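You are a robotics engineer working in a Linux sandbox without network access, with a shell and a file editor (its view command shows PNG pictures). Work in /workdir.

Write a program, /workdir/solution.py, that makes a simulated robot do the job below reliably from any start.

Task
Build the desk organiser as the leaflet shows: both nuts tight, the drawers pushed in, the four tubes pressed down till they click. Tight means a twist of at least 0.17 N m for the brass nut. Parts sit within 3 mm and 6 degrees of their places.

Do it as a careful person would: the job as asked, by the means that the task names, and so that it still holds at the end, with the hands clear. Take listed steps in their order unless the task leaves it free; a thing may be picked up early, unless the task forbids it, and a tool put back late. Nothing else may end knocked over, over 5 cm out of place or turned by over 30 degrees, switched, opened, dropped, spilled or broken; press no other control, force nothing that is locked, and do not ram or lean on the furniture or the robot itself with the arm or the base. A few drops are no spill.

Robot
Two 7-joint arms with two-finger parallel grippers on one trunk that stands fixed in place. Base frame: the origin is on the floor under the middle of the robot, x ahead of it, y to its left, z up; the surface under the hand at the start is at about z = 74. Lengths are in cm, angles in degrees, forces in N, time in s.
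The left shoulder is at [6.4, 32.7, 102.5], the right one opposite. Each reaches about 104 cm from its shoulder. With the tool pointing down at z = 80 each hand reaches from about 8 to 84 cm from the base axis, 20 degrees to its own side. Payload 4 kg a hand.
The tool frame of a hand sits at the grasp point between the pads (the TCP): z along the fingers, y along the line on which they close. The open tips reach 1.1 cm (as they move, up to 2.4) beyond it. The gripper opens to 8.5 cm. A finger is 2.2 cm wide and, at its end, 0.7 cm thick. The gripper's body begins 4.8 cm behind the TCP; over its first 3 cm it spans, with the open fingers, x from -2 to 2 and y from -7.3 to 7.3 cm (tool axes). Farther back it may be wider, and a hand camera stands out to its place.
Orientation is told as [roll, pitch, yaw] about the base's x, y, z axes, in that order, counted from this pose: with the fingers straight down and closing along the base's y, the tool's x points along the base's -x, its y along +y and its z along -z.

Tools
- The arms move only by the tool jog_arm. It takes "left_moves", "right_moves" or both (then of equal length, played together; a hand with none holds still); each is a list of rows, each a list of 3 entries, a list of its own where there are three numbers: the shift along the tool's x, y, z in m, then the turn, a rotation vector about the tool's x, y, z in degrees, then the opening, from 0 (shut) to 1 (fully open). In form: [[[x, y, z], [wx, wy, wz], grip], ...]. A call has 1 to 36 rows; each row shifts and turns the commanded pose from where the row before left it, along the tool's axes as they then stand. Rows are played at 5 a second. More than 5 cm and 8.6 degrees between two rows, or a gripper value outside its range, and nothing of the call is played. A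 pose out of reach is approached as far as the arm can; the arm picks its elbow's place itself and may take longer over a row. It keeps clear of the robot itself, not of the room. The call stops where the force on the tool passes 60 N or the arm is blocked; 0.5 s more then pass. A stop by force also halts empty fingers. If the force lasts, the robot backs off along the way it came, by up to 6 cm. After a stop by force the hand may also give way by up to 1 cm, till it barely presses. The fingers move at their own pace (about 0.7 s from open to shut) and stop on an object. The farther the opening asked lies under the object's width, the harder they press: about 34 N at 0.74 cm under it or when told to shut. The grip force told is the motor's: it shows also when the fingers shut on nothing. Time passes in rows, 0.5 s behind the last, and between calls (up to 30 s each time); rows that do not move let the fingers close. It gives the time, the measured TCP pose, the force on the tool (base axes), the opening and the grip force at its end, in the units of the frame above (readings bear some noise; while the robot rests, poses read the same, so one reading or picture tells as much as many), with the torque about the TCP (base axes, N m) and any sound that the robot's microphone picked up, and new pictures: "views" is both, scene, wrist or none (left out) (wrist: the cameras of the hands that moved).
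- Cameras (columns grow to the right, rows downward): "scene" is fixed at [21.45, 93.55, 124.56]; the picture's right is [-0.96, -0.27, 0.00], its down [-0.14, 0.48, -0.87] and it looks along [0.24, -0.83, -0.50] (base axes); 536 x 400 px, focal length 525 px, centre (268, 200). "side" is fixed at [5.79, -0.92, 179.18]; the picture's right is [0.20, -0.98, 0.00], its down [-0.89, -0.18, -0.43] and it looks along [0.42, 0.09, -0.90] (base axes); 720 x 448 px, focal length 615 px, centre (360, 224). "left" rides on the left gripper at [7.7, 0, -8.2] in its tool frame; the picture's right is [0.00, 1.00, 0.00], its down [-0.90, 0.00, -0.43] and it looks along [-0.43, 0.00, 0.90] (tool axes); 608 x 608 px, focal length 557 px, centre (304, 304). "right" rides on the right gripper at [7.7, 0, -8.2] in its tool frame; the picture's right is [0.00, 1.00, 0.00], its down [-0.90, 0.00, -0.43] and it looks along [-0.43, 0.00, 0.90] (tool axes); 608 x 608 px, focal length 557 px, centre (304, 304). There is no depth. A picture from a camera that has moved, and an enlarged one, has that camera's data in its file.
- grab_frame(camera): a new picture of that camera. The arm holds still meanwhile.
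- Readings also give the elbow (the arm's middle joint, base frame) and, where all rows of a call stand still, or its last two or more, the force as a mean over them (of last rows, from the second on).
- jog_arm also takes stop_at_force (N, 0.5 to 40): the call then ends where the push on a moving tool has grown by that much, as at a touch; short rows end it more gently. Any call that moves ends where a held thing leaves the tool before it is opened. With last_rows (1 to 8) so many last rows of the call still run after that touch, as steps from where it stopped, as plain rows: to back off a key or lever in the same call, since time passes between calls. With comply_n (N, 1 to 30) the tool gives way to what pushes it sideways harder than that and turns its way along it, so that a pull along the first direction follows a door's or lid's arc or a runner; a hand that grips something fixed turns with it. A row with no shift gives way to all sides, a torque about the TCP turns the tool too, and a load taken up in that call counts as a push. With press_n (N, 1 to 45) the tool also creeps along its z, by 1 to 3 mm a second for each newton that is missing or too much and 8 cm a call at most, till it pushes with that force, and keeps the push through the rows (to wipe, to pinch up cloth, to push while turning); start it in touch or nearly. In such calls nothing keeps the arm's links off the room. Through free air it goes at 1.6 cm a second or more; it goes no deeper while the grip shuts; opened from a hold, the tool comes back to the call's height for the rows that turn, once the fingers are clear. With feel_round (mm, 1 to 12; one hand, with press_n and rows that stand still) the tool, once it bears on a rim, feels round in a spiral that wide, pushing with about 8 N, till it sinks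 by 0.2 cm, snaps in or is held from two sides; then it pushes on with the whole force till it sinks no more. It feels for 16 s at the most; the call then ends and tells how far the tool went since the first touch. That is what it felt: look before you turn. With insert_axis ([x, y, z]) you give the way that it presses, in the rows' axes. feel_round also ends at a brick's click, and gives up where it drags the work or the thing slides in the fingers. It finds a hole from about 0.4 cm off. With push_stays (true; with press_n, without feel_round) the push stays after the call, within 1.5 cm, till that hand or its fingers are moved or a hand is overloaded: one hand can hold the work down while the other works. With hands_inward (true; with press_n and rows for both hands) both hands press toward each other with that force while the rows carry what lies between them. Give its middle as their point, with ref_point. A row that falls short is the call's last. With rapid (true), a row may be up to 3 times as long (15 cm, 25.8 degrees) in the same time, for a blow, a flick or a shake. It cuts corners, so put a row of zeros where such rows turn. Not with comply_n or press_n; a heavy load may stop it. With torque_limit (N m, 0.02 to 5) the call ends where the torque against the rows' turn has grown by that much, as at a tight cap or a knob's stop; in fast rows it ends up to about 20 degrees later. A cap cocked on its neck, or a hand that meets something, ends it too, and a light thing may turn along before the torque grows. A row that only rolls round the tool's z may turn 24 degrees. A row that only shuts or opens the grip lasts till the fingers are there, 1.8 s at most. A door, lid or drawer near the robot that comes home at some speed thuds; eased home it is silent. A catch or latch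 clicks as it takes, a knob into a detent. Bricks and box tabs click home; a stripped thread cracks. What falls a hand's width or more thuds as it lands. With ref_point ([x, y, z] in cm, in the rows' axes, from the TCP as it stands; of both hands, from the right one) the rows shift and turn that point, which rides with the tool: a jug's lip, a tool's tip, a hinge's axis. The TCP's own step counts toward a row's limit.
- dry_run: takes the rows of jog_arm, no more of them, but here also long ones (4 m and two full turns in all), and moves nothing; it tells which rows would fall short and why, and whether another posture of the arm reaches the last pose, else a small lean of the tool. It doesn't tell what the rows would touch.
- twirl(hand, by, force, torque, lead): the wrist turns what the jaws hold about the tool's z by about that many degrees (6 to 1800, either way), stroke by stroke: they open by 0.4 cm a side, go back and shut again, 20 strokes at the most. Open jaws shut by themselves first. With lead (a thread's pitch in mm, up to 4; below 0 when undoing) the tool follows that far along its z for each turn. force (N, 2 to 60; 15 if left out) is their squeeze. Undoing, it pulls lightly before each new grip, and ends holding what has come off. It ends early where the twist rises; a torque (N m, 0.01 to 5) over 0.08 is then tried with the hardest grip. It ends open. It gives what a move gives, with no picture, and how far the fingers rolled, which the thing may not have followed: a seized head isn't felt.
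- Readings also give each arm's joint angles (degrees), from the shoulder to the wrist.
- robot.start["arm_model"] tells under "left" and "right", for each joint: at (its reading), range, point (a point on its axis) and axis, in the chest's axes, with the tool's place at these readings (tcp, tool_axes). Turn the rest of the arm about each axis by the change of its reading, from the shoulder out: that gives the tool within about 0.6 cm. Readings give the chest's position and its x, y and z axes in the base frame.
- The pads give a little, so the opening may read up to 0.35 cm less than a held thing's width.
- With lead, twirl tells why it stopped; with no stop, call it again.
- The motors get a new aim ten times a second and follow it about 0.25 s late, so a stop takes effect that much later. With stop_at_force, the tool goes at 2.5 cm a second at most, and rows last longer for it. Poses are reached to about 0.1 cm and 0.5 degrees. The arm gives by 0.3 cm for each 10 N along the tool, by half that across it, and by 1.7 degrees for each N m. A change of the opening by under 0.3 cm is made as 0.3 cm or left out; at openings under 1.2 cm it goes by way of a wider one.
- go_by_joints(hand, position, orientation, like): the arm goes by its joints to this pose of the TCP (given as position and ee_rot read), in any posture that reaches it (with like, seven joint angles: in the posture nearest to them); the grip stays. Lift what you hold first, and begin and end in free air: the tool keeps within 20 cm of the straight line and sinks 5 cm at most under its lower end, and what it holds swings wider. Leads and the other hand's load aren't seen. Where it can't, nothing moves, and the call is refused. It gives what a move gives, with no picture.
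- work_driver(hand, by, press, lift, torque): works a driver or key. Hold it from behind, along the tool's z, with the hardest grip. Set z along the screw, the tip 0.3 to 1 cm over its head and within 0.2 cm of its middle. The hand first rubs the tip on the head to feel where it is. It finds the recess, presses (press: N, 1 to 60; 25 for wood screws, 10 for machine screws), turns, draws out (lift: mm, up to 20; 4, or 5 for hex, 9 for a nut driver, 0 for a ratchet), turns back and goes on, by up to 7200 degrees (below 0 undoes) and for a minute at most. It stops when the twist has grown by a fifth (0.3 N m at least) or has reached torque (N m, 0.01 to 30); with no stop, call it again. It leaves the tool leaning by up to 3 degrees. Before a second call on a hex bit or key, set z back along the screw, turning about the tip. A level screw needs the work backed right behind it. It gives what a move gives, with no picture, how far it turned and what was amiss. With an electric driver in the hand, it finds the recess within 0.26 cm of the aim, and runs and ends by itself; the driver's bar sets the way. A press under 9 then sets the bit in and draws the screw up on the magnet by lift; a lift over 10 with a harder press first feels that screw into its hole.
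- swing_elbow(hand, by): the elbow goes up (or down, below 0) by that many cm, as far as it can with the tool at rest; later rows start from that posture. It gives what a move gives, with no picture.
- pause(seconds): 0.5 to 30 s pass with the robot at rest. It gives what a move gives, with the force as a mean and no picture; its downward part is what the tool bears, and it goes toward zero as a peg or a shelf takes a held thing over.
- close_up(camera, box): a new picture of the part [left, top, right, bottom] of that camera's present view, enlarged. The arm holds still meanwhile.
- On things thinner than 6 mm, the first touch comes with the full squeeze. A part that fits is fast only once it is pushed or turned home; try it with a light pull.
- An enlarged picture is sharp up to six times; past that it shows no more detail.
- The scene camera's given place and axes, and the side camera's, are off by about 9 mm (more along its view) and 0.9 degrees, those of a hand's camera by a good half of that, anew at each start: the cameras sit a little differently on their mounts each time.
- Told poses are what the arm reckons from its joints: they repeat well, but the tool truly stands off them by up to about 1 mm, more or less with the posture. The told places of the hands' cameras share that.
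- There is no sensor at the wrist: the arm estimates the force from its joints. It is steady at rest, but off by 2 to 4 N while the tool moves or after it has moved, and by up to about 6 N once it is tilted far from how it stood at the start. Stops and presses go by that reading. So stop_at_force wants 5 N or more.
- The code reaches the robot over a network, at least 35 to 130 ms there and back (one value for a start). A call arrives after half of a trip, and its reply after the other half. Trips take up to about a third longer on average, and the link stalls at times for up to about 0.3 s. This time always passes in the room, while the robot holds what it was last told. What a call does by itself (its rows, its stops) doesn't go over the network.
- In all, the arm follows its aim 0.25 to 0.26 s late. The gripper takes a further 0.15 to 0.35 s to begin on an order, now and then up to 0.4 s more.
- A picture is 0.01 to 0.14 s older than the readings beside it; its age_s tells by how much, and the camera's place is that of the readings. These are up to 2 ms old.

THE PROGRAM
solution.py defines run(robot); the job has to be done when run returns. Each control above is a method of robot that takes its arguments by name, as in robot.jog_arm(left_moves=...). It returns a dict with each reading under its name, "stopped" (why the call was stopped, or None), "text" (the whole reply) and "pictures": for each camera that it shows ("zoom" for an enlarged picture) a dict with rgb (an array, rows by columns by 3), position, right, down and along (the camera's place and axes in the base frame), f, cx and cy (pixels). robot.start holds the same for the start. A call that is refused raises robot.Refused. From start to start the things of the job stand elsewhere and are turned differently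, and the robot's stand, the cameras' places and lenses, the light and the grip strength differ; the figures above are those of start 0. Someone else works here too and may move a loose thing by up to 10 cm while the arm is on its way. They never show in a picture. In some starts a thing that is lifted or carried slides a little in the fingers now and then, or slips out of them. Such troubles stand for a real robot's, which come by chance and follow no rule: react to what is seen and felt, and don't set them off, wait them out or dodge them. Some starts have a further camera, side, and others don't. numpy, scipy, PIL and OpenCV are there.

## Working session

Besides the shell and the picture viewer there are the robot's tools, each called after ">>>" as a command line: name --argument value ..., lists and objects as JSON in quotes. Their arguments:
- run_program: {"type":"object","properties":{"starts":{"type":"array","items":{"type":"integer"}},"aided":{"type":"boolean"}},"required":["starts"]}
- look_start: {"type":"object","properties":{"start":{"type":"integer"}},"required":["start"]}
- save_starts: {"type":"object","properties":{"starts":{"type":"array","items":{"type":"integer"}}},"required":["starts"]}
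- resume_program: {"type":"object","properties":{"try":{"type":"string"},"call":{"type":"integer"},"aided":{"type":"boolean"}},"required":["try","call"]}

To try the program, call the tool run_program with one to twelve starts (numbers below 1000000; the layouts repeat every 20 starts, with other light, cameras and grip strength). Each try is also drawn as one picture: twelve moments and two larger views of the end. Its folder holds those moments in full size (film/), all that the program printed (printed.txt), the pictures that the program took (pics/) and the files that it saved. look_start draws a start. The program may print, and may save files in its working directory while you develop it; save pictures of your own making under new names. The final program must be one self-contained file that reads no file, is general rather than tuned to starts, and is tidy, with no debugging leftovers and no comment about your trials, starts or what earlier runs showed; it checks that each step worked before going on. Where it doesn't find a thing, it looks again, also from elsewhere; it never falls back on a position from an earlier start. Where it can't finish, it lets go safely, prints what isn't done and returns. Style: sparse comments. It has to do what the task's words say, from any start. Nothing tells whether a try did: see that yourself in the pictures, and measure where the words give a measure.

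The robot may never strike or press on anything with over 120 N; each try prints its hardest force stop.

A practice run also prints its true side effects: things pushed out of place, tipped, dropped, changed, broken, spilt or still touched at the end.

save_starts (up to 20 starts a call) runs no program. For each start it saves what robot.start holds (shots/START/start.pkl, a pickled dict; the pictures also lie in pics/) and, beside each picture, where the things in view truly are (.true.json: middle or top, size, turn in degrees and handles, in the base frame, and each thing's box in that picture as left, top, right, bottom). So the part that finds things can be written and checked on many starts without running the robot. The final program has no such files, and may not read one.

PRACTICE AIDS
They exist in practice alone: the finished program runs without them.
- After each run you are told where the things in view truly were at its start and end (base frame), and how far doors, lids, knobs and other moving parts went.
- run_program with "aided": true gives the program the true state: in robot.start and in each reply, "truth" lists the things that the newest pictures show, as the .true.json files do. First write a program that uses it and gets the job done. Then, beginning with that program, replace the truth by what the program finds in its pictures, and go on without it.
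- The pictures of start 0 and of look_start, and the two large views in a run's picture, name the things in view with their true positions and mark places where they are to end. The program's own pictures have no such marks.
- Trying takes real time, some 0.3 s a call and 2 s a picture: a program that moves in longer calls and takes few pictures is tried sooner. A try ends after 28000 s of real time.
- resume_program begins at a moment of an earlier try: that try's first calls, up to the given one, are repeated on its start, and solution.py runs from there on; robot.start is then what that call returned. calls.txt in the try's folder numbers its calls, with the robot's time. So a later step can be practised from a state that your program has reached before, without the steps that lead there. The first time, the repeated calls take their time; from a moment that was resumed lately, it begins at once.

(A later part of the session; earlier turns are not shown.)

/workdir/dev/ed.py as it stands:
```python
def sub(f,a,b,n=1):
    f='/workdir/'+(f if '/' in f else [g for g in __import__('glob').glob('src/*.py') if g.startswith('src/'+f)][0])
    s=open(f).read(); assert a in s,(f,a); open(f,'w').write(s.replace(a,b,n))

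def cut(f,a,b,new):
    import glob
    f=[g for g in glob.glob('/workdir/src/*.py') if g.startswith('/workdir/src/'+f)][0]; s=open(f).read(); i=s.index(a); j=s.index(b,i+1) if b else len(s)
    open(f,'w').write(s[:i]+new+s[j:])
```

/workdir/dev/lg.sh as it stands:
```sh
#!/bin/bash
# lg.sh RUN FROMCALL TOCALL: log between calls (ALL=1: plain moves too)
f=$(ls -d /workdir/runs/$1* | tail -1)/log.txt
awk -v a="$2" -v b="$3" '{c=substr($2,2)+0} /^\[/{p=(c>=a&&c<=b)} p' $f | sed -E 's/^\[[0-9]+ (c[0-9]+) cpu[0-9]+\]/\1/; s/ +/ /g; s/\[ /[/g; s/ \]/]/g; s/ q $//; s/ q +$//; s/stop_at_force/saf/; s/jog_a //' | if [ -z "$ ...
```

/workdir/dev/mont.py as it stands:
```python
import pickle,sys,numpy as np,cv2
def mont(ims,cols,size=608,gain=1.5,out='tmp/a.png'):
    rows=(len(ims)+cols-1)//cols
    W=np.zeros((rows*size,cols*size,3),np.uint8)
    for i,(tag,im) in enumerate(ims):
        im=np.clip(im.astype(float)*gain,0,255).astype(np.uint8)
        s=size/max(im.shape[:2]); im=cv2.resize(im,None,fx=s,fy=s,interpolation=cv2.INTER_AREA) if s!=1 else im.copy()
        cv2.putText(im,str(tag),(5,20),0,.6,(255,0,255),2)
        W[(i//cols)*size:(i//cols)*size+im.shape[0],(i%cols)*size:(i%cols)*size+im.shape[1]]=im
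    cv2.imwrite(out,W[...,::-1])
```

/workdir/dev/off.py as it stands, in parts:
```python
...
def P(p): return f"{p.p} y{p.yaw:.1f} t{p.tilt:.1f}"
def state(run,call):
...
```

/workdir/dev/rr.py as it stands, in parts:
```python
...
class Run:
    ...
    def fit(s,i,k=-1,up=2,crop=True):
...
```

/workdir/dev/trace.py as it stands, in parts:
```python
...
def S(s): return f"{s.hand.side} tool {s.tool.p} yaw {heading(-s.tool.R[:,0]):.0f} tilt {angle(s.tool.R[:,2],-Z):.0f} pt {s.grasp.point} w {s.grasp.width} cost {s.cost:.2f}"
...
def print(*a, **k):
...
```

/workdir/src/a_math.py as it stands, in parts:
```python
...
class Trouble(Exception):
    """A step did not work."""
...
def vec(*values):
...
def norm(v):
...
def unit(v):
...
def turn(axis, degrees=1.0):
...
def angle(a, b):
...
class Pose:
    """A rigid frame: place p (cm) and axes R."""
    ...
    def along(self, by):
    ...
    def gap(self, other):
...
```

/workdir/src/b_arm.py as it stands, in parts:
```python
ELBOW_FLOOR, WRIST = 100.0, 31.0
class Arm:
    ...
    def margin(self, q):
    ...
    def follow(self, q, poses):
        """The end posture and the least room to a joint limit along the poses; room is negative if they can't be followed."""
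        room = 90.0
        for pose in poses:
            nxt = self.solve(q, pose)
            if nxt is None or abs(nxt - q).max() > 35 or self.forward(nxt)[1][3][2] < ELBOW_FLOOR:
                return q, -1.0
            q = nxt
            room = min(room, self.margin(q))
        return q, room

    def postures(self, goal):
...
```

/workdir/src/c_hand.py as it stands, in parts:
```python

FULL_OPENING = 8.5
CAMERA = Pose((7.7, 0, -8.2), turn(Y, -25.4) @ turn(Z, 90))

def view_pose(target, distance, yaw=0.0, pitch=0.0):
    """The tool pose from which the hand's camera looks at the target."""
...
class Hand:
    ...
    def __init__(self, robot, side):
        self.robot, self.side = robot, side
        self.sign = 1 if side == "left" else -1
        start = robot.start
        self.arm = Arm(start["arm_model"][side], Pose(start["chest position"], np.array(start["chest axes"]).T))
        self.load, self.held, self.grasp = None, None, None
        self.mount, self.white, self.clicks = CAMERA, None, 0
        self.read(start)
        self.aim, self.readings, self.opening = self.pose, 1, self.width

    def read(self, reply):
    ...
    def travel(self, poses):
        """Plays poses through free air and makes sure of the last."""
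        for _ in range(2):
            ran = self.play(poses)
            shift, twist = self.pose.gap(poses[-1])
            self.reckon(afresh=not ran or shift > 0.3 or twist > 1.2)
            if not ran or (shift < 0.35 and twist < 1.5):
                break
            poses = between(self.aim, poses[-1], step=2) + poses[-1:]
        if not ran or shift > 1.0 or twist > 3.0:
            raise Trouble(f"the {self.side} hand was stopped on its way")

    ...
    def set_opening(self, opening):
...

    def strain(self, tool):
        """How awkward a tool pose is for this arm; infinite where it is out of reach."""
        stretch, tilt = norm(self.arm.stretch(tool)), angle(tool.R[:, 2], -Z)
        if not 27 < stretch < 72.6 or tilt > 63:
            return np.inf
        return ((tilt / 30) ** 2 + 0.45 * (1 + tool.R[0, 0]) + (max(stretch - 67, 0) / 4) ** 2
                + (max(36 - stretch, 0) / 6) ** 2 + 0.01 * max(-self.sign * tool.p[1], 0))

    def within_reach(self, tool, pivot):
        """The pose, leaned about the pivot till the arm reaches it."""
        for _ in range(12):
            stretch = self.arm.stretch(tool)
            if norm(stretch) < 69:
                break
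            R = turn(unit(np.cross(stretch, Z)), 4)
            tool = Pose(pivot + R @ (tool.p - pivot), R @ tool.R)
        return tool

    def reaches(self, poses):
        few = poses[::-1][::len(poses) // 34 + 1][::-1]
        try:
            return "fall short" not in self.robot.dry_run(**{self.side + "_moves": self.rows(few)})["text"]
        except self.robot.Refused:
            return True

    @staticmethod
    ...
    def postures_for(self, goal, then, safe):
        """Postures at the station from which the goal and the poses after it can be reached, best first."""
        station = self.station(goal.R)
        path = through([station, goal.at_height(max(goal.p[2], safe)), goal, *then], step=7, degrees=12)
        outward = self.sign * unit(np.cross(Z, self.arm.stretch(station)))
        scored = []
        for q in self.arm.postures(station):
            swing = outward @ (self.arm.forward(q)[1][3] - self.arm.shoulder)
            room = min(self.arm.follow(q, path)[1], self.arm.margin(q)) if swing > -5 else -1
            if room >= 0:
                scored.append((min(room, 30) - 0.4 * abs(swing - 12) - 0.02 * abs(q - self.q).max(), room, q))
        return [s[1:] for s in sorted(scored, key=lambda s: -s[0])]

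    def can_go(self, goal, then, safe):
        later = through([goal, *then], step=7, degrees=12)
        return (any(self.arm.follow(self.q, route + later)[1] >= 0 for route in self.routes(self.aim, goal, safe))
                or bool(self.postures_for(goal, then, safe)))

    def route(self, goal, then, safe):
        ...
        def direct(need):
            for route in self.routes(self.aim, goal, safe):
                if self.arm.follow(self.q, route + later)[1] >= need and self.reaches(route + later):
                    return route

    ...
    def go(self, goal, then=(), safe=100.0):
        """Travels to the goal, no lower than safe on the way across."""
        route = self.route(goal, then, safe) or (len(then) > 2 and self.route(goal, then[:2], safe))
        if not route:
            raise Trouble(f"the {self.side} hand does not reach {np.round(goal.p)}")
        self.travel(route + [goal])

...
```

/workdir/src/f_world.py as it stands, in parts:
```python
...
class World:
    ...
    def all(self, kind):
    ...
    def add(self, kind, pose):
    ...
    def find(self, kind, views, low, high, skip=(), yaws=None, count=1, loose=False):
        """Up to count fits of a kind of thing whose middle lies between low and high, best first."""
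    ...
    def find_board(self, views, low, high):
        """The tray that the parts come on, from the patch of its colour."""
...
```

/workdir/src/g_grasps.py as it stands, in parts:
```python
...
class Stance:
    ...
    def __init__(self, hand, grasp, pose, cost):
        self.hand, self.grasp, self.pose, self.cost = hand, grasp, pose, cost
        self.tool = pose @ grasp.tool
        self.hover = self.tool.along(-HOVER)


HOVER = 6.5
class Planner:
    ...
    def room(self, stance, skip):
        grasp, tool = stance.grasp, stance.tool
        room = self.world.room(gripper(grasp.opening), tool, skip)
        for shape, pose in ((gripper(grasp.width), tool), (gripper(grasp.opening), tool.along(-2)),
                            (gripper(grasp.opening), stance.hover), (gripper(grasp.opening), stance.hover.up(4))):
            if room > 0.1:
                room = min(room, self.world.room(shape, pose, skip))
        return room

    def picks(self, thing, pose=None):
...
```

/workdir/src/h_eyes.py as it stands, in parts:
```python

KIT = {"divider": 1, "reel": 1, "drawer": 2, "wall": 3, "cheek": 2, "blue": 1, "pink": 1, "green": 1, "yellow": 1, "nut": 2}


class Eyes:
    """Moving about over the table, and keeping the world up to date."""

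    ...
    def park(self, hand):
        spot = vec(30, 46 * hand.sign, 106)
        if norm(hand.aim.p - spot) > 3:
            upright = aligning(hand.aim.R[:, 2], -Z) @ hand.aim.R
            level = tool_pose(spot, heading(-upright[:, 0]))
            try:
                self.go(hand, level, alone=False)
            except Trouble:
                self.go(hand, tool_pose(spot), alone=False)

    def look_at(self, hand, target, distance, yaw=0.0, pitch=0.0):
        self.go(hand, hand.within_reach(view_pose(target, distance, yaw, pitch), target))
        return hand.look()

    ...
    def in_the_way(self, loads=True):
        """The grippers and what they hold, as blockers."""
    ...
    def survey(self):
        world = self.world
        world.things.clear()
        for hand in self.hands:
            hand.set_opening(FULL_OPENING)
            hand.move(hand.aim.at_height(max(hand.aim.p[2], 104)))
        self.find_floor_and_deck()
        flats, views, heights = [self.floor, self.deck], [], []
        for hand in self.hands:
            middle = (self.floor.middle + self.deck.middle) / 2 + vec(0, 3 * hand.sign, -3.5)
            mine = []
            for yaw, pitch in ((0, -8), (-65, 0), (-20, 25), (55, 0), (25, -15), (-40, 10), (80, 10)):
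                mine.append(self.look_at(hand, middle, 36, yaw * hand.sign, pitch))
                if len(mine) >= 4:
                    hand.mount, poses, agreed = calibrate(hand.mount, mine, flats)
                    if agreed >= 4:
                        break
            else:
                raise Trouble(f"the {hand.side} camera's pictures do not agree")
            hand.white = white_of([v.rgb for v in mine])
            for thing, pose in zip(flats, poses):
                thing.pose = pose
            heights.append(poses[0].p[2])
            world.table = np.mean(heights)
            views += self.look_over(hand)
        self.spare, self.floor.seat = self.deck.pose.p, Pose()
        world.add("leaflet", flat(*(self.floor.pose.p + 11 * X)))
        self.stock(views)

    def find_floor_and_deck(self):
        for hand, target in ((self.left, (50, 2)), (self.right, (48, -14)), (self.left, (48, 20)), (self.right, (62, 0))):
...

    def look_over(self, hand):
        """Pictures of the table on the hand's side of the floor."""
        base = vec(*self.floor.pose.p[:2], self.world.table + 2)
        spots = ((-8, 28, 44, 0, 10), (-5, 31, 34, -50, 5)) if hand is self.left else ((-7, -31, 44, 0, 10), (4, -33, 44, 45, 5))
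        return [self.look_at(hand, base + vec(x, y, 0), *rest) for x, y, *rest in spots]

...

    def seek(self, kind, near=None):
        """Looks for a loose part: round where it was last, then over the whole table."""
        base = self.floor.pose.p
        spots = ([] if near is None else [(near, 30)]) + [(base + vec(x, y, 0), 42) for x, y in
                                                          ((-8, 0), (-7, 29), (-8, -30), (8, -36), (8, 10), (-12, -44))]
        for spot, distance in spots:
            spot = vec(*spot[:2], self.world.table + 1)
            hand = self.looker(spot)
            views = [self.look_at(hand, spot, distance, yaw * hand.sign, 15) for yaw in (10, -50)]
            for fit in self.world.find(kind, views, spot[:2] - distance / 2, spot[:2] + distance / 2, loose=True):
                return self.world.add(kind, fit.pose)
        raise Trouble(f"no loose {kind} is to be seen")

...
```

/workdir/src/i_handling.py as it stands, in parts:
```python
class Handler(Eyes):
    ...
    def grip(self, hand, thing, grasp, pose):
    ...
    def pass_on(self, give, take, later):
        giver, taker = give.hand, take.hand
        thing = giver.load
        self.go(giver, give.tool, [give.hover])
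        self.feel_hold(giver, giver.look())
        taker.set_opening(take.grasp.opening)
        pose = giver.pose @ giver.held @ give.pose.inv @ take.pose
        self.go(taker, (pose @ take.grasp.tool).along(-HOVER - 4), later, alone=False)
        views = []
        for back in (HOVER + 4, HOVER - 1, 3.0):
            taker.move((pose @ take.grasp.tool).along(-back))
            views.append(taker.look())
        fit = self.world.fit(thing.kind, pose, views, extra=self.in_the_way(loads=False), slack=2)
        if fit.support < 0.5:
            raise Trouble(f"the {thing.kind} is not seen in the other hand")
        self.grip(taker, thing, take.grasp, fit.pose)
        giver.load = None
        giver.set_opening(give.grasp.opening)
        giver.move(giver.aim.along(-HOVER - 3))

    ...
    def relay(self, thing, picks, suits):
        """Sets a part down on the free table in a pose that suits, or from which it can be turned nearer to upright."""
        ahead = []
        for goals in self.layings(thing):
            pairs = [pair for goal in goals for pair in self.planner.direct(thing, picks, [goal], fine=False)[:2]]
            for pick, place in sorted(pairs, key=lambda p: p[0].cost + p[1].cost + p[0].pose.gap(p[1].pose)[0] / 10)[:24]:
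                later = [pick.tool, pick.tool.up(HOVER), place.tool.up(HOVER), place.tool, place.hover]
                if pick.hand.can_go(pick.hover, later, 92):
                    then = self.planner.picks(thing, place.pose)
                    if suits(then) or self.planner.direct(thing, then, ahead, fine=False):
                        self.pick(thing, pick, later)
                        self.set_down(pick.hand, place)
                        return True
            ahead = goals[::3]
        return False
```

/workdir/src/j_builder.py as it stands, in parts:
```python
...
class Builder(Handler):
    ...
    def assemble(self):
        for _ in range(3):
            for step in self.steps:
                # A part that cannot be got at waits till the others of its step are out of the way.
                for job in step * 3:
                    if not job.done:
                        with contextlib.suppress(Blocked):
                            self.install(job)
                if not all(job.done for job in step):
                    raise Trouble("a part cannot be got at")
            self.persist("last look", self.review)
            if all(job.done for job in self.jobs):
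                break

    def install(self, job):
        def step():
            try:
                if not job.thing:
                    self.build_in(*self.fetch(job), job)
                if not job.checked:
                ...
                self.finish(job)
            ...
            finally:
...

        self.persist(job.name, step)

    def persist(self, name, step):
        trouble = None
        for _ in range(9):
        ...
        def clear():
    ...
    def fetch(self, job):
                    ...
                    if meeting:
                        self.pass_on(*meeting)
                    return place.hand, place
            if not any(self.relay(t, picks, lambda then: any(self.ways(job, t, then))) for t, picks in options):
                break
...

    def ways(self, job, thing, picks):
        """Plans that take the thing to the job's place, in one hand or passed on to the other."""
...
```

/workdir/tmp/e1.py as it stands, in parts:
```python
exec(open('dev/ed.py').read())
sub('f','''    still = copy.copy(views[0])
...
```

```bash
cd /workdir && W=200 dev/lg.sh 019_start112 395 460 | grep -v "^c[0-9]* !" | head -50; python - <<'E'
exec(open('dev/rr.py').read())
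R=Run('019_start112')
mont([R.fit(119,k) for k in range(3)]+[R.fit(127,k) for k in range(3)]+[R.fit(118,-1),R.fit(126,-1),R.fit(133,-1)],3,450)
E
```

```text
c396 FIT 117 refit yellow [75, 76] [62.67 -34.83 75.53] y176.3 t90.0 q0.82 s0.83 c0.90 n335 d[0.12 0.02 0.06 0.04 1.12 -0.01]
c400 PASS right tool [46.02 4.5 91.5] yaw -47 tilt 33 pt [0. 0. 1.3] w 2.95 cost 0.00 -> left tool [43.71 7.68 93.02] yaw -27 tilt 33 pt [0. 0. 4.2] w 2.95 cost 0.00
c403 FIT 118 held yellow [77] [46.45 4.45 89.38] y-65.2 t58.5 q0.59 s0.64 c0.86 n145 d[-0.24 0.01 -0.16 0.01 -0.45 -0.]
c403 in tool [-0.03 -0. 1.45] [-0. -0.25 0.1] [0.83, 0.86, 0.6, 0.64, 0.55]
c405 go_by l 0 [42.79 20.03 107.98] [-20. -27.4 -26.9] F [0.1 -0.7 0.5] w 4.0 0.1 q [22 0 27 110 144 -63 52] 
c413 FIT 119 fit yellow [78, 79, 80] [46.18 4.71 89.82] y-12.2 t58.0 q0.33 s0.44 c0.69 n173 d[-0.03 0.04 0.46 0.38 0.46 -0.]
c413 PRINT yellow tube: the yellow is not seen in the other hand
c417 SETDOWN right tool [61.48 -34.3 76.91] yaw -24 tilt 0 pt [0. 0. 1.3] w 2.95 cost 0.04
c419 go_by l 0 [39.97 26.01 108.02] [-0.1 0. -32.] F [1.5 -1.9 -1.1] w 4.0 0.1 q [-133 -8 -135 94 -6 81 -149] 
c424 FIT 120 held yellow [81] [62.66 -34.83 78.33] y149.4 t90.7 q0.69 s0.78 c0.82 n145 d[-0.01 0. -0.03 -0.02 -0.53 0.07]
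c424 in tool [-0.06 0. 1.48] [-0. -0.57 0.15] [0.78, 0.78, 0.77, 0.6, 0.66]
c434 FIT 121 find yellow [82, 83] [62.7 -34.91 75.4] y-104.4 t91.0 q0.82 s0.86 c0.87 n226 
c434 PICK yellow right tool [61.49 -34.36 76.77] yaw -25 tilt 1 pt [0. 0. 1.3] w 2.95 cost 0.20
c438 FIT 122 refit yellow [84] [62.73 -34.94 75.48] y155.3 t91.1 q0.87 s0.90 c0.95 n134 d[0.07 -0.02 -0.04 0.05 -0.14 0.]
c440 FIT 123 refit yellow [84, 85] [62.68 -34.89 75.52] y162.4 t90.0 q0.71 s0.73 c0.89 n320 d[0.04 0.02 0.06 0.04 1.12 -0.]
c440 FIT 124 refit yellow [85] [62.65 -34.87 75.52] y162.4 t90.0 q0.71 s0.79 c0.83 n167 d[0.05 0.03 0.1 -0.15 1.13 -0.]
c440 FIT 125 find yellow [85] [62.65 -34.86 75.54] y-113.2 t90.2 q0.68 s0.79 c0.79 n170 
c444 PASS right tool [46.02 4.5 91.5] yaw -47 tilt 33 pt [0. 0. 1.3] w 2.95 cost 0.00 -> left tool [43.71 7.68 93.02] yaw -27 tilt 33 pt [0. 0. 4.2] w 2.95 cost 0.00
c447 FIT 126 held yellow [86] [46.39 4.37 89.68] y-64.7 t58.7 q0.78 s0.83 c0.87 n145 d[0. 0. -0.05 0.04 -0.75 -0.01]
c447 in tool [-0.01 0. 1.43] [-0. -0.34 -0.01] [0.83, 0.84, 0.83, 0.51, 0.83]
c449 go_by l 0 [42.71 20.06 108.07] [-19.9 -27.4 -27.] F [-1.2 -1.1 1.4] w 4.0 0.1 q [11 0 16 110 144 -63 52] 
c457 FIT 127 fit yellow [87, 88, 89] [45.97 4.85 89.97] y-11.9 t57.8 q0.32 s0.49 c0.61 n173 d[-0.07 0.04 0.69 0.22 0.6 -0.]
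c457 PRINT yellow tube: the yellow is not seen in the other hand
```

View /workdir/tmp/a.png

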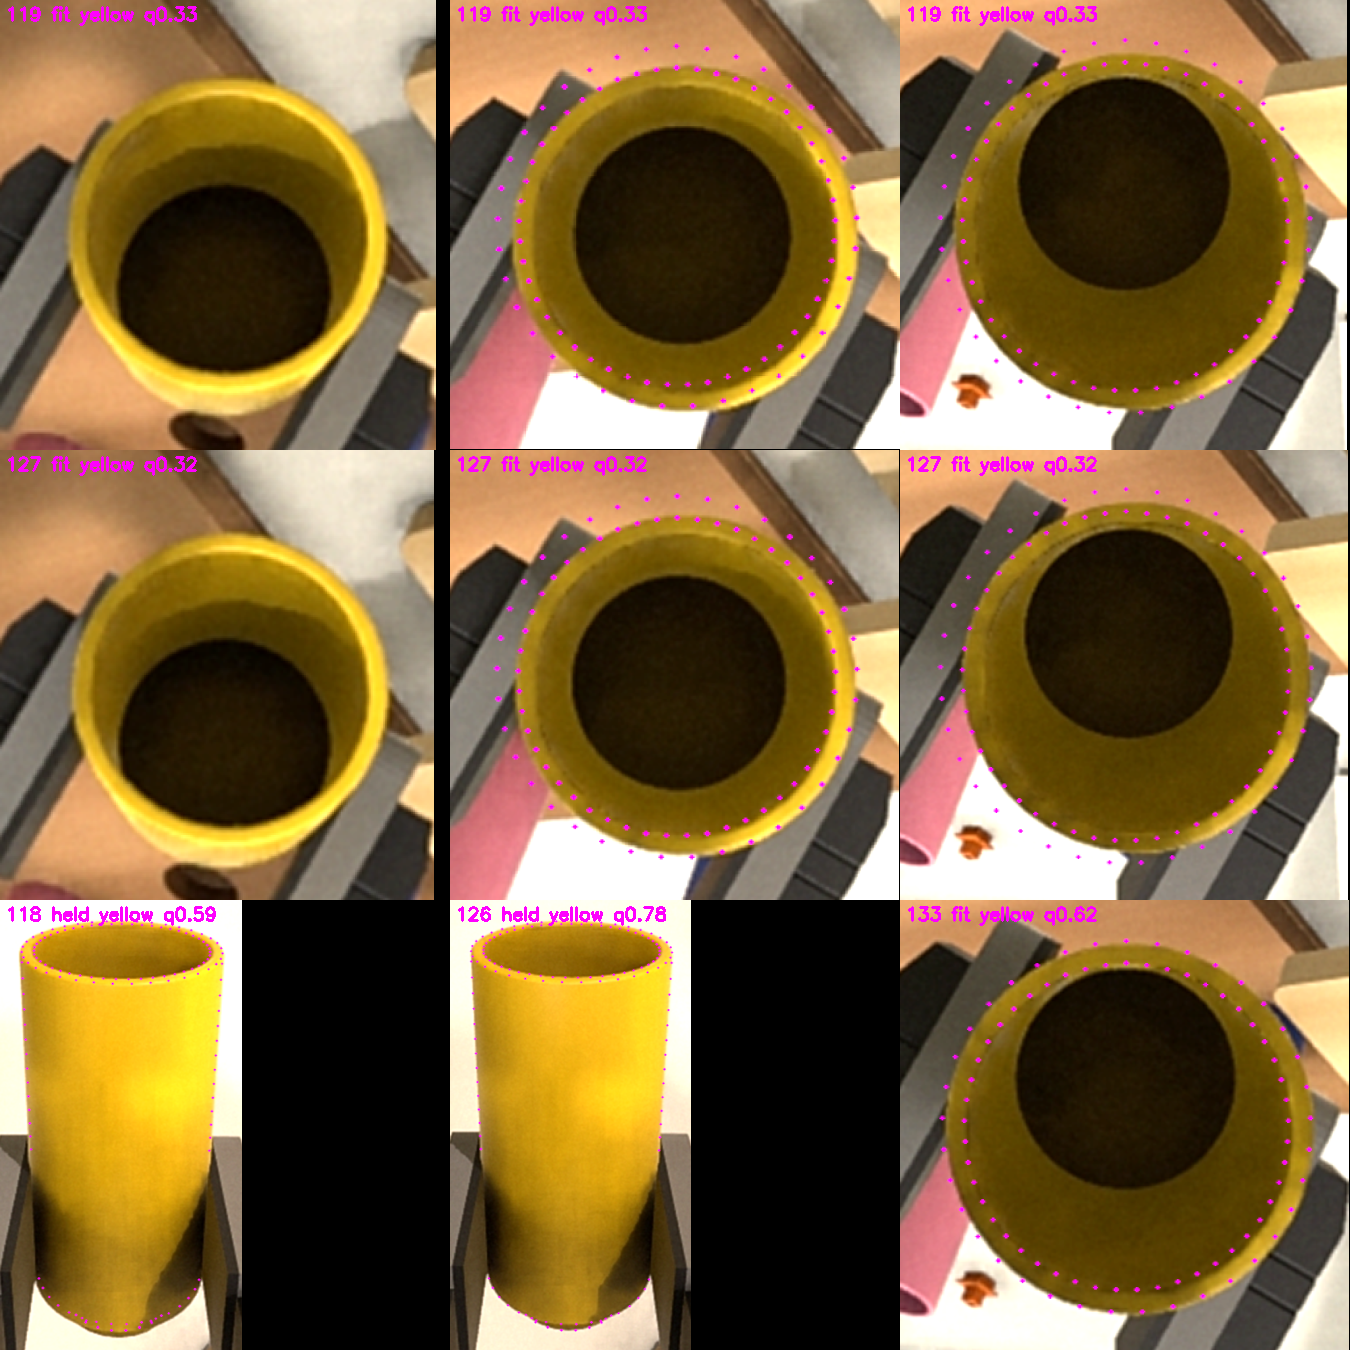

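```bash
cd /workdir && python - <<'E'
exec(open('dev/lib.py').read())
ims=[]
for n in (1,2,5,7,9,11,13,14,15,16,18,19):
    s=pickle.load(open(f'shots/{n}/start.pkl','rb')); p=s['pictures']['scene']
    ims.append((f"{n} {np.round(p['position'])}",np.asarray(p['rgb'])))
mont(ims,4,460)
E
python dev/sm.py 019_start109 | grep -v "survey: [J ]*\['" | cut -c1-500; W=200 dev/lg.sh 019_start109 138 175 | head -40
```

```text
# 019_start109 Not done: right nut, left drawer, right draw END 1086s cpu420
   [c129] left nut: pick(r y-60 t0 c1.83) <44 refit nut s0.64 c0.82 n277> place(r y-15 t0 c1.84) tw360 J tw720 tw696
   [c173] right nut: pick(r y15 t42 c3.99) J J J J J J !!c189 the right hand does not reach [23. 33. 83.] | pick(r y15 t42 c3.99) J J J J J J !!c205 the right hand does not reach [23. 33. 83.] | pick(r y15 t42 c3.99) J J J J J J !!c222 the right hand does not reach [23. 33. 83.] | pick(r y15 t42 c3.99) J J J J J J !!c239 the right hand does not reach [23. 33. 83.] |
c138 FIT 43 refit nut [29, 30] [32.55 28.18 75.29] y-60.0 t0.0 q0.80 s0.87 c0.84 n301 d[0. 0. 0. 0. -0. 0.]
c138 FIT 44 refit nut [29, 30] [32.52 28.24 77.2] y120.0 t179.5 q0.58 s0.64 c0.82 n277 d[0.06 0. -0.1 0.17 -0.53 0.]
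c140 ! r 6 {'saf': 8} [32.56 28.18 77.85] [0.1 0.2 -59.9] F [0.6 1. -0.1] w 3.72 0.2
c142 PLACE right tool [48.5 12.89 82.96] yaw -15 tilt 0 pt [0. 0. 0.9] w 2.45 cost 1.84
c145 FIT 45 held nut [31] [48.53 12.87 83.42] y-15.3 t0.3 q0.85 s0.88 c0.92 n119 d[0.02 -0. 0.02 -0.14 -0.21 -0.]
c145 in tool [0. -0. 1.64] [0.23 -0.34 0.] [0.88, 0.87, 0.93, 0.66, 0.64]
c145 FIT 46 base organiser [31] [46.42 1.04 74.01] y0.1 t0.0 q0.94 s0.96 c0.95 n220 d[-0.05 0.04 0. -0.03 0.01 0.18]
c145 goal [48.42 12.93 82.96]
c149 ! r 9 {'saf': 6} [48.44 12.96 83.4] [0.3 0.2 -15.] F [0. 0.9 1.] w 2.48 42.3 q [23 73 -75 59 67 86 85] ['stopped in row 8 (right hand): FORCE']
c150 ! twirl r 0 {'by': 360, 'force': 20, 'torque': 0.06, 'lead': 0.8} [48.42 12.97 83.26] [-0.3 -0.6 165.] F [-0.3 1.2 -0.6] w 3.76 0.0 q [39 55 -18 60 15 67 -71] ['fingers rolled: 360.0', 'strokes: 
c152 FIT 47 base organiser [32] [46.4 1.04 73.94] y-0.1 t0.1 q0.81 s0.82 c0.93 n227 d[-0.03 -0.01 -0.07 -0.08 0.01 -0.14]
c152 FIT 48 fit nut [32] [48.46 12.95 80.8] y-0.1 t0.2 q0.84 s0.86 c0.95 n151 d[0.05 0.01 0.12 0.18 -0.25 -0.]
c152 off left nut [0.05 0.01 0.47] [0.18 -0.25 -0.]
c154 go_by r 0 [40.01 -26.02 107.98] [-0.1 0. 0.] F [-0.3 0.9 0.4] w 3.76 0.1 q [-30 9 -48 94 -173 -80 -19] 
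c157 FIT 49 base organiser [33] [46.45 1.13 73.99] y-0.1 t0.0 q0.96 s0.98 c0.95 n164 d[0.05 0.1 0.05 0.07 -0.03 -0.02]
c157 FIT 50 fit nut [33] [48.45 13.02 80.8] y-0.1 t0.6 q0.90 s0.93 c0.93 n151 d[-0.02 -0.01 0.04 -0.57 0.31 -0.]
c157 off left nut [-0.02 -0.01 0.41] [-0.57 0.31 -0.]
c162 ! r 5 {'saf': 8} [48.48 13. 83.56] [-0.1 0.1 0.] F [0.2 1. 1.3] w 3.76 0.1
c163 ! twirl r 0 {'by': 720, 'force': 20, 'torque': 0.06, 'lead': 0.8} [48.38 13.05 83.4] [-0.4 0.2 -0.3] F [0. -0.3 -0.5] w 3.72 0.1 q [30 62 -45 59 -140 -74 -70] ['fingers rolled: 720.0', 'strokes: 
c167 FIT 51 base organiser [34] [46.43 1.14 74.] y-0.1 t0.0 q0.96 s0.99 c0.97 n161 d[-0.02 0.01 0.01 0.01 0. -0.02]
c167 FIT 52 fit nut [34] [48.44 13.03 80.64] y-0.1 t0.4 q0.85 s0.87 c0.94 n151 d[-0.01 -0. 0.03 -0.36 0.23 -0.]
c167 off left nut [-0.01 -0. 0.24] [-0.36 0.23 -0.]
c170 ! r 4 {'saf': 8} [48.46 13.04 83.44] [-0.2 0.1 0.] F [0.7 -1. 2.2] w 3.72 0.0
c171 ! twirl r 0 {'by': 696.0, 'force': 20, 'torque': 0.06, 'lead': 0.8} [48.47 13.03 83.26] [-0.3 0.5 23.5] F [-1.6 0.2 -1.4] w 3.64 0.1 q [28 64 -51 58 -134 -76 -48] ['fingers rolled: 696.0', 'strok
c173 === JOB right nut
c173 PICK nut right tool [27.51 34.38 77.99] yaw 15 tilt 42 pt [0. 0. 0.9] w 2.45 cost 3.99
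c174 dry right right hand would fall short: row 9, 10, 11, 12, 13, 14, 15, 16, 17 (row 9: the arm would meet the other arm; short by 0.8 cm and 1.0 degrees; another 
c175 dry right right hand would fall short: row 9, 10, 11, 12, 13, 14, 15, 16, 17 (row 9: the arm would meet the other arm; short by 0.8 cm and 1.0 degrees; another 
```

View /workdir/tmp/a.png

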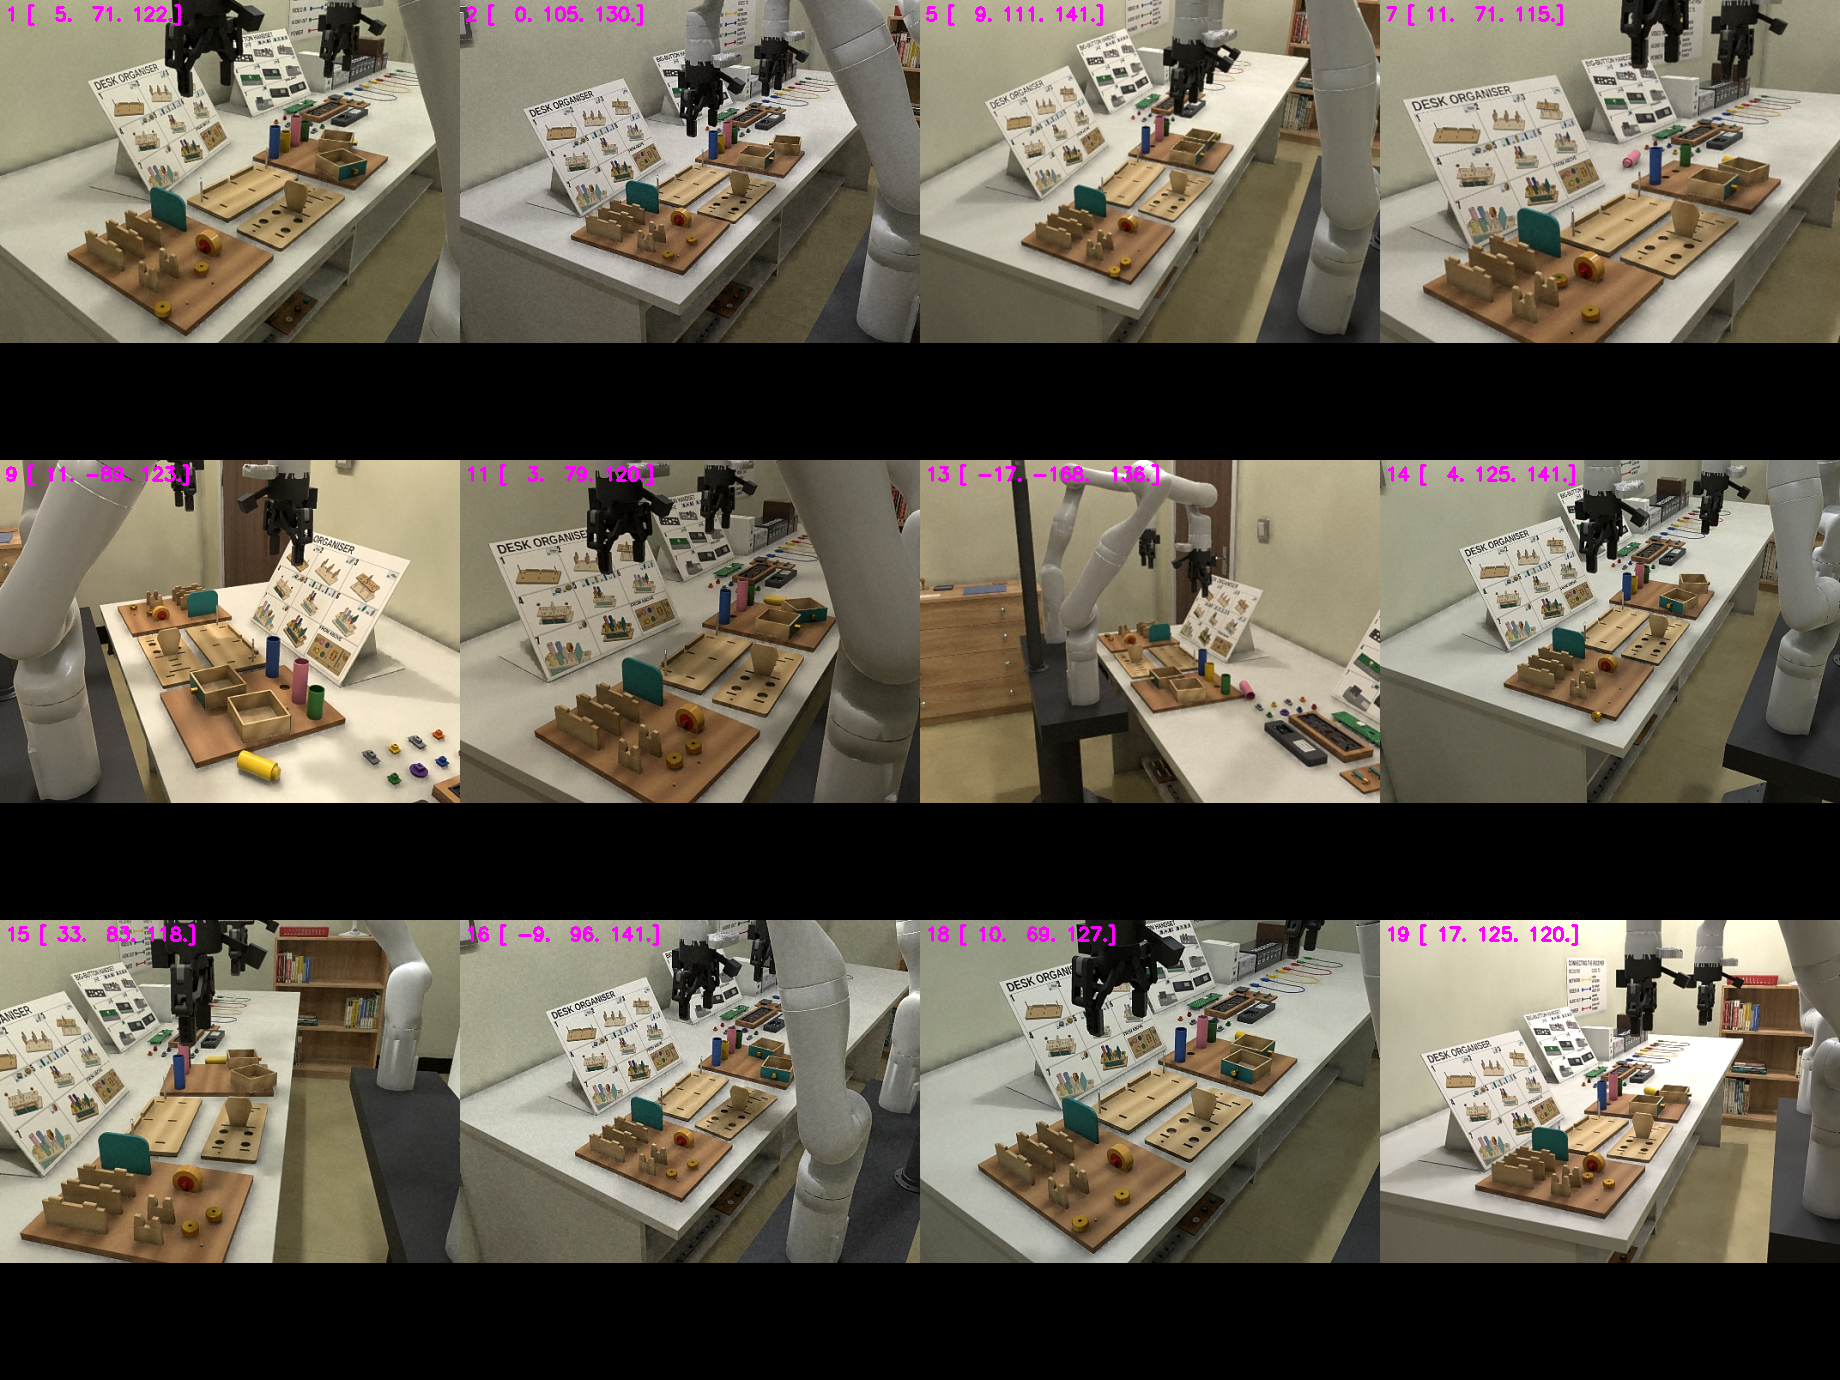

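```bash
cd /workdir && python - <<'E'
exec(open('dev/ed.py').read())
sub('c','''FULL_OPENING = 8.5
''','''FULL_OPENING, REACH = 8.5, 72.6
''')
sub('c','''        self.mount, self.white, self.clicks = CAMERA, None, 0
''','''        self.mount, self.white, self.clicks, self.shunned = CAMERA, None, 0, []
''')
sub('c','''        """Plays poses through free air and makes sure of the last."""
''','''        """Plays poses through free air and makes sure of the last."""
        poses = [self.eased(p) for p in poses]
''')
cut('c','''    def strain(self, tool):''','''    def reaches(self''','''    def strain(self, tool):
        """How awkward a tool pose is for this arm; infinite where it is out of reach."""
        stretch, tilt = norm(self.arm.stretch(tool)), angle(tool.R[:, 2], -Z)
        other_shoulder = norm((tool.along(-WRIST).p - self.arm.shoulder * (1, -1, 1))[:2])
        if not 27 < stretch < REACH + 0.05 or tilt > 63 or other_shoulder < 20:
            return np.inf
        return ((tilt / 30) ** 2 + 0.45 * (1 + tool.R[0, 0]) + (max(stretch - 67, 0) / 4) ** 2
                + (max(36 - stretch, 0) / 6) ** 2 + 0.01 * max(-self.sign * tool.p[1], 0)
                + sum(5 for p in self.shunned if norm(p.p - tool.p) < 9 and p.gap(tool)[1] < 10))

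    def eased(self, tool, pivot=None, limit=REACH):
        """The pose, leaned about the pivot or the TCP till the arm reaches it."""
        pivot = tool.p if pivot is None else pivot
        for _ in range(12):
            stretch = self.arm.stretch(tool)
            if norm(stretch) < limit + 0.04:
                break
            R = turn(unit(np.cross(stretch, Z)), min(1.9 * (norm(stretch) - limit), 4))
            tool = Pose(pivot + R @ (tool.p - pivot), R @ tool.R)
        return tool

    def room_along(self, q, poses):
        return self.arm.follow(q, map(self.eased, poses))[1]

''')
sub('c','''        few = poses[::-1][::len(poses) // 34 + 1][::-1]
''','''        few = [self.eased(p) for p in poses[::-1][::len(poses) // 34 + 1][::-1]]
''')
sub('c','''min(self.arm.follow(q, path)[1], self.arm.margin(q))''','''min(self.room_along(q, path), self.arm.margin(q))''')
sub('c','''any(self.arm.follow(self.q, route + later)[1] >= 0 for''','''any(self.room_along(self.q, route + later) >= 0 for''')
sub('c','''if self.arm.follow(self.q, route + later)[1] >= need and''','''if self.room_along(self.q, route + later) >= need and''')
sub('c','''        if not route:
            raise Trouble(f"the {self.side} hand does not reach''','''        if not route:
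            self.shunned.append(goal)
            raise Trouble(f"the {self.side} hand does not reach''')
sub('b','''        """The end posture and the least room to a joint limit along the poses; room is negative if they can't be followed."""''',
'''        """The least room to a joint limit along the poses; negative if they can't be followed."""''')
sub('b','''                return q, -1.0
''','''                return -1.0
''')
sub('b','''        return q, room
''','''        return room
''')
sub('c','''self.arm.follow(q, map(self.eased, poses))[1]''','''self.arm.follow(q, map(self.eased, poses))''')
sub('g','''self.hover = self.tool.along(-HOVER)''','''self.hover = hand.eased(self.tool.along(-HOVER))''')
sub('h','''hand.within_reach(view_pose(target, distance, yaw, pitch), target)''','''hand.eased(view_pose(target, distance, yaw, pitch), target, 69)''')
sub('h','''vec(30, 46 * hand.sign, 106)''','''vec(26, 56 * hand.sign, 106)''')
sub('i','''        fit = self.world.fit(thing.kind, pose, views, extra=self.in_the_way(loads=False), slack=2)
        if fit.support < 0.5:
            raise Trouble(f"the {thing.kind} is not seen in the other hand")
        self.grip(taker, thing, take.grasp, fit.pose)
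''','''        fit = self.world.fit(thing.kind, pose, views, extra=self.in_the_way(loads=False), reach=0.3, slack=0.6)
        self.grip(taker, thing, take.grasp, fit.pose if fit.support > 0.65 else pose)
''')
sub('i','''                    if suits(then) or self.planner.direct(thing, then, ahead, fine=False):
''','''                    if suits(then) or (place.pose.tilt < thing.pose.tilt - 20 and self.planner.direct(thing, then, ahead, fine=False)):
''')
sub('j','''                        self.pass_on(*meeting)
''','''                        self.pass_on(*meeting)
                        job.doubtful = True
''')
sub('j','''        self.persist(job.name, step)
''','''        self.persist(job.name, step)
        for hand in self.hands:
            hand.shunned.clear()
''')
# stock with a second look
sub('h','''        flats, views, heights = [self.floor, self.deck], [], []''','''        flats, heights = [self.floor, self.deck], []''')
sub('h','''            views += self.look_over(hand)
''','')
sub('h','''        self.stock(views)

''','''        self.take_stock()

''')
cut('h','''    def look_over(self, hand):''','''    def seek(''','''    def take_stock(self):
        """Looks over both sides of the table, and from further places while something is missing."""
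        base, views = vec(*self.floor.pose.p[:2], self.world.table + 2), []
        for looks in LOOKS:
            for hand in self.hands:
                hand.set_opening(FULL_OPENING)
                views += [self.look_at(hand, base + vec(x, y, 0), *rest) for x, y, *rest in looks if y * hand.sign > 0]
            if self.stock(views):
                break

    def stock(self, views):
        """Enters the boards and the loose parts that the pictures show; tells whether all are there."""
        world, middle, worst = self.world, self.floor.pose.p[:2], 1.0
        world.things = [t for t in world.things if t.seat or t.kind in ("deck", "leaflet")]
        for low, high in (((-32, 10), (22, 52)), ((-32, -52), (22, -10))):
            pose = world.find_board(views, middle + low, middle + high)
            if pose:
                world.add("board", pose)
        for kind, count in KIT.items():
            for loose in (False, True):
                missing = count - len(world.all(kind))
                for fit in world.find(kind, views, middle - (30, 52), middle + (26, 48), count=missing, loose=loose) if missing else ():
                    world.add(kind, fit.pose)
                    worst = min(worst, fit.quality)
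        return worst > 0.55 and all(len(world.all(kind)) == count for kind, count in {**KIT, "board": 2}.items())

''')
sub('h','''"nut": 2}
''','''"nut": 2}
# Views of the table: the spot from the floor's middle, the distance, the yaw and the pitch.
LOOKS = [[(-8, 28, 44, 0, 10), (-5, 31, 34, -50, 5), (-7, -31, 44, 0, 10), (4, -33, 44, 45, 5)],
         [(-14, 29, 34, 40, 10), (-12, -34, 38, -30, 10), (8, -32, 38, 0, 15)]]
''')
sub('j','''                # A part that cannot be got at waits till the others of its step are out of the way.
                for job in step * 3:
                    if not job.done:
                        with contextlib.suppress(Blocked):
                            self.install(job)
                if not all(job.done for job in step):
                    raise Trouble("a part cannot be got at")
            self.persist("last look", self.review)
            if all(job.done for job in self.jobs):
                break
''','''                self.take(step)
            self.persist("last look", self.review)
            if all(job.done for job in self.jobs):
                break

    def take(self, step):
        """A part that cannot be got at waits till the others of its step are out of the way."""
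        for attempt in range(4):
            if attempt == 2:
                self.persist("new survey", self.take_stock)
            for job in step:
                if not job.done:
                    with contextlib.suppress(Blocked):
                        self.install(job)
            if all(job.done for job in step):
                return
        raise Trouble("a part cannot be got at")
''')
E
grep -n "within_reach\|arm.follow" src/*.py dev/*.py; cat > tmp/t1.py <<'E'
exec(open('dev/off.py').read())
def plan(run,call,name):
    B=state(run,call); job=next(j for j in B.jobs if j.name==name)
    for t in B.world.all(job.kind):
        if t.seat: continue
        t0=time.process_time(); picks=B.planner.picks(t); print(run,name,P(t.pose),len(picks))
        for s in sorted(picks,key=lambda s:s.cost)[:6]: print('   ',S(s))
        for pick,later,meeting,place in itertools.islice(B.ways(job,t,picks),2): print('  WAY',S(pick),'->',S(place),bool(meeting))
        print('  cpu',time.process_time()-t0)
if __name__=='__main__':
    plan('019_start109',173,'right nut')
    import os
    print(sorted(os.listdir('runs/019_start108'))[:20])
E
python tmp/t1.py; grep "=== JOB" runs/019_start108/log.txt
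```

```text
src/c_hand.py:138:        return self.arm.follow(q, map(self.eased, poses))
019_start109 right nut [28.7  34.7  75.35] y0.0 t0.0 48
    right tool [28.7  34.7  77.89] yaw 0 tilt 0 pt [0.  0.  0.9] w 2.45 cost 3.39
    right tool [28.7  34.7  77.89] yaw 0 tilt 0 pt [0.  0.  0.9] w 2.45 cost 3.39
    right tool [28.7  34.7  77.89] yaw 15 tilt 0 pt [0.  0.  0.9] w 2.45 cost 3.40
    right tool [28.7  34.7  77.89] yaw 15 tilt 0 pt [0.  0.  0.9] w 2.45 cost 3.40
    right tool [28.7  34.7  77.89] yaw -15 tilt 0 pt [0.  0.  0.9] w 2.45 cost 3.40
    right tool [28.7  34.7  77.89] yaw -15 tilt 0 pt [0.  0.  0.9] w 2.45 cost 3.40
  WAY right tool [28.7  34.7  77.89] yaw 0 tilt 0 pt [0.  0.  0.9] w 2.45 cost 3.39 -> right tool [ 48.41 -10.77  82.94] yaw -0 tilt 0 pt [0.  0.  0.9] w 2.45 cost 1.69 False
  WAY right tool [28.7  34.7  77.89] yaw 0 tilt 0 pt [0.  0.  0.9] w 2.45 cost 3.39 -> right tool [ 48.41 -10.77  82.94] yaw -0 tilt 0 pt [0.  0.  0.9] w 2.45 cost 1.69 False
  cpu 2.9995072790000004
['calls.txt', 'film', 'film.png', 'log.txt', 'pics', 'printed.txt', 'solution.py', 'state_119.pkl', 'state_138.pkl', 'state_176.pkl', 'state_260.pkl', 'state_352.pkl', 'state_53.pkl', 'state_80.pkl', 'state_98.pkl', 'trace.pkl', 'v000.png', 'v001.png', 'v002.png', 'v003.png']
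[108 c53 cpu33] === JOB right wall
[167 c80 cpu36] === JOB middle wall
[190 c98 cpu39] === JOB left wall
[221 c119 cpu40] === JOB deck
[244 c138 cpu44] === JOB left nut
[436 c176 cpu50] === JOB right nut
[662 c260 cpu348] === JOB right nut
[896 c352 cpu660] === JOB right nut
```

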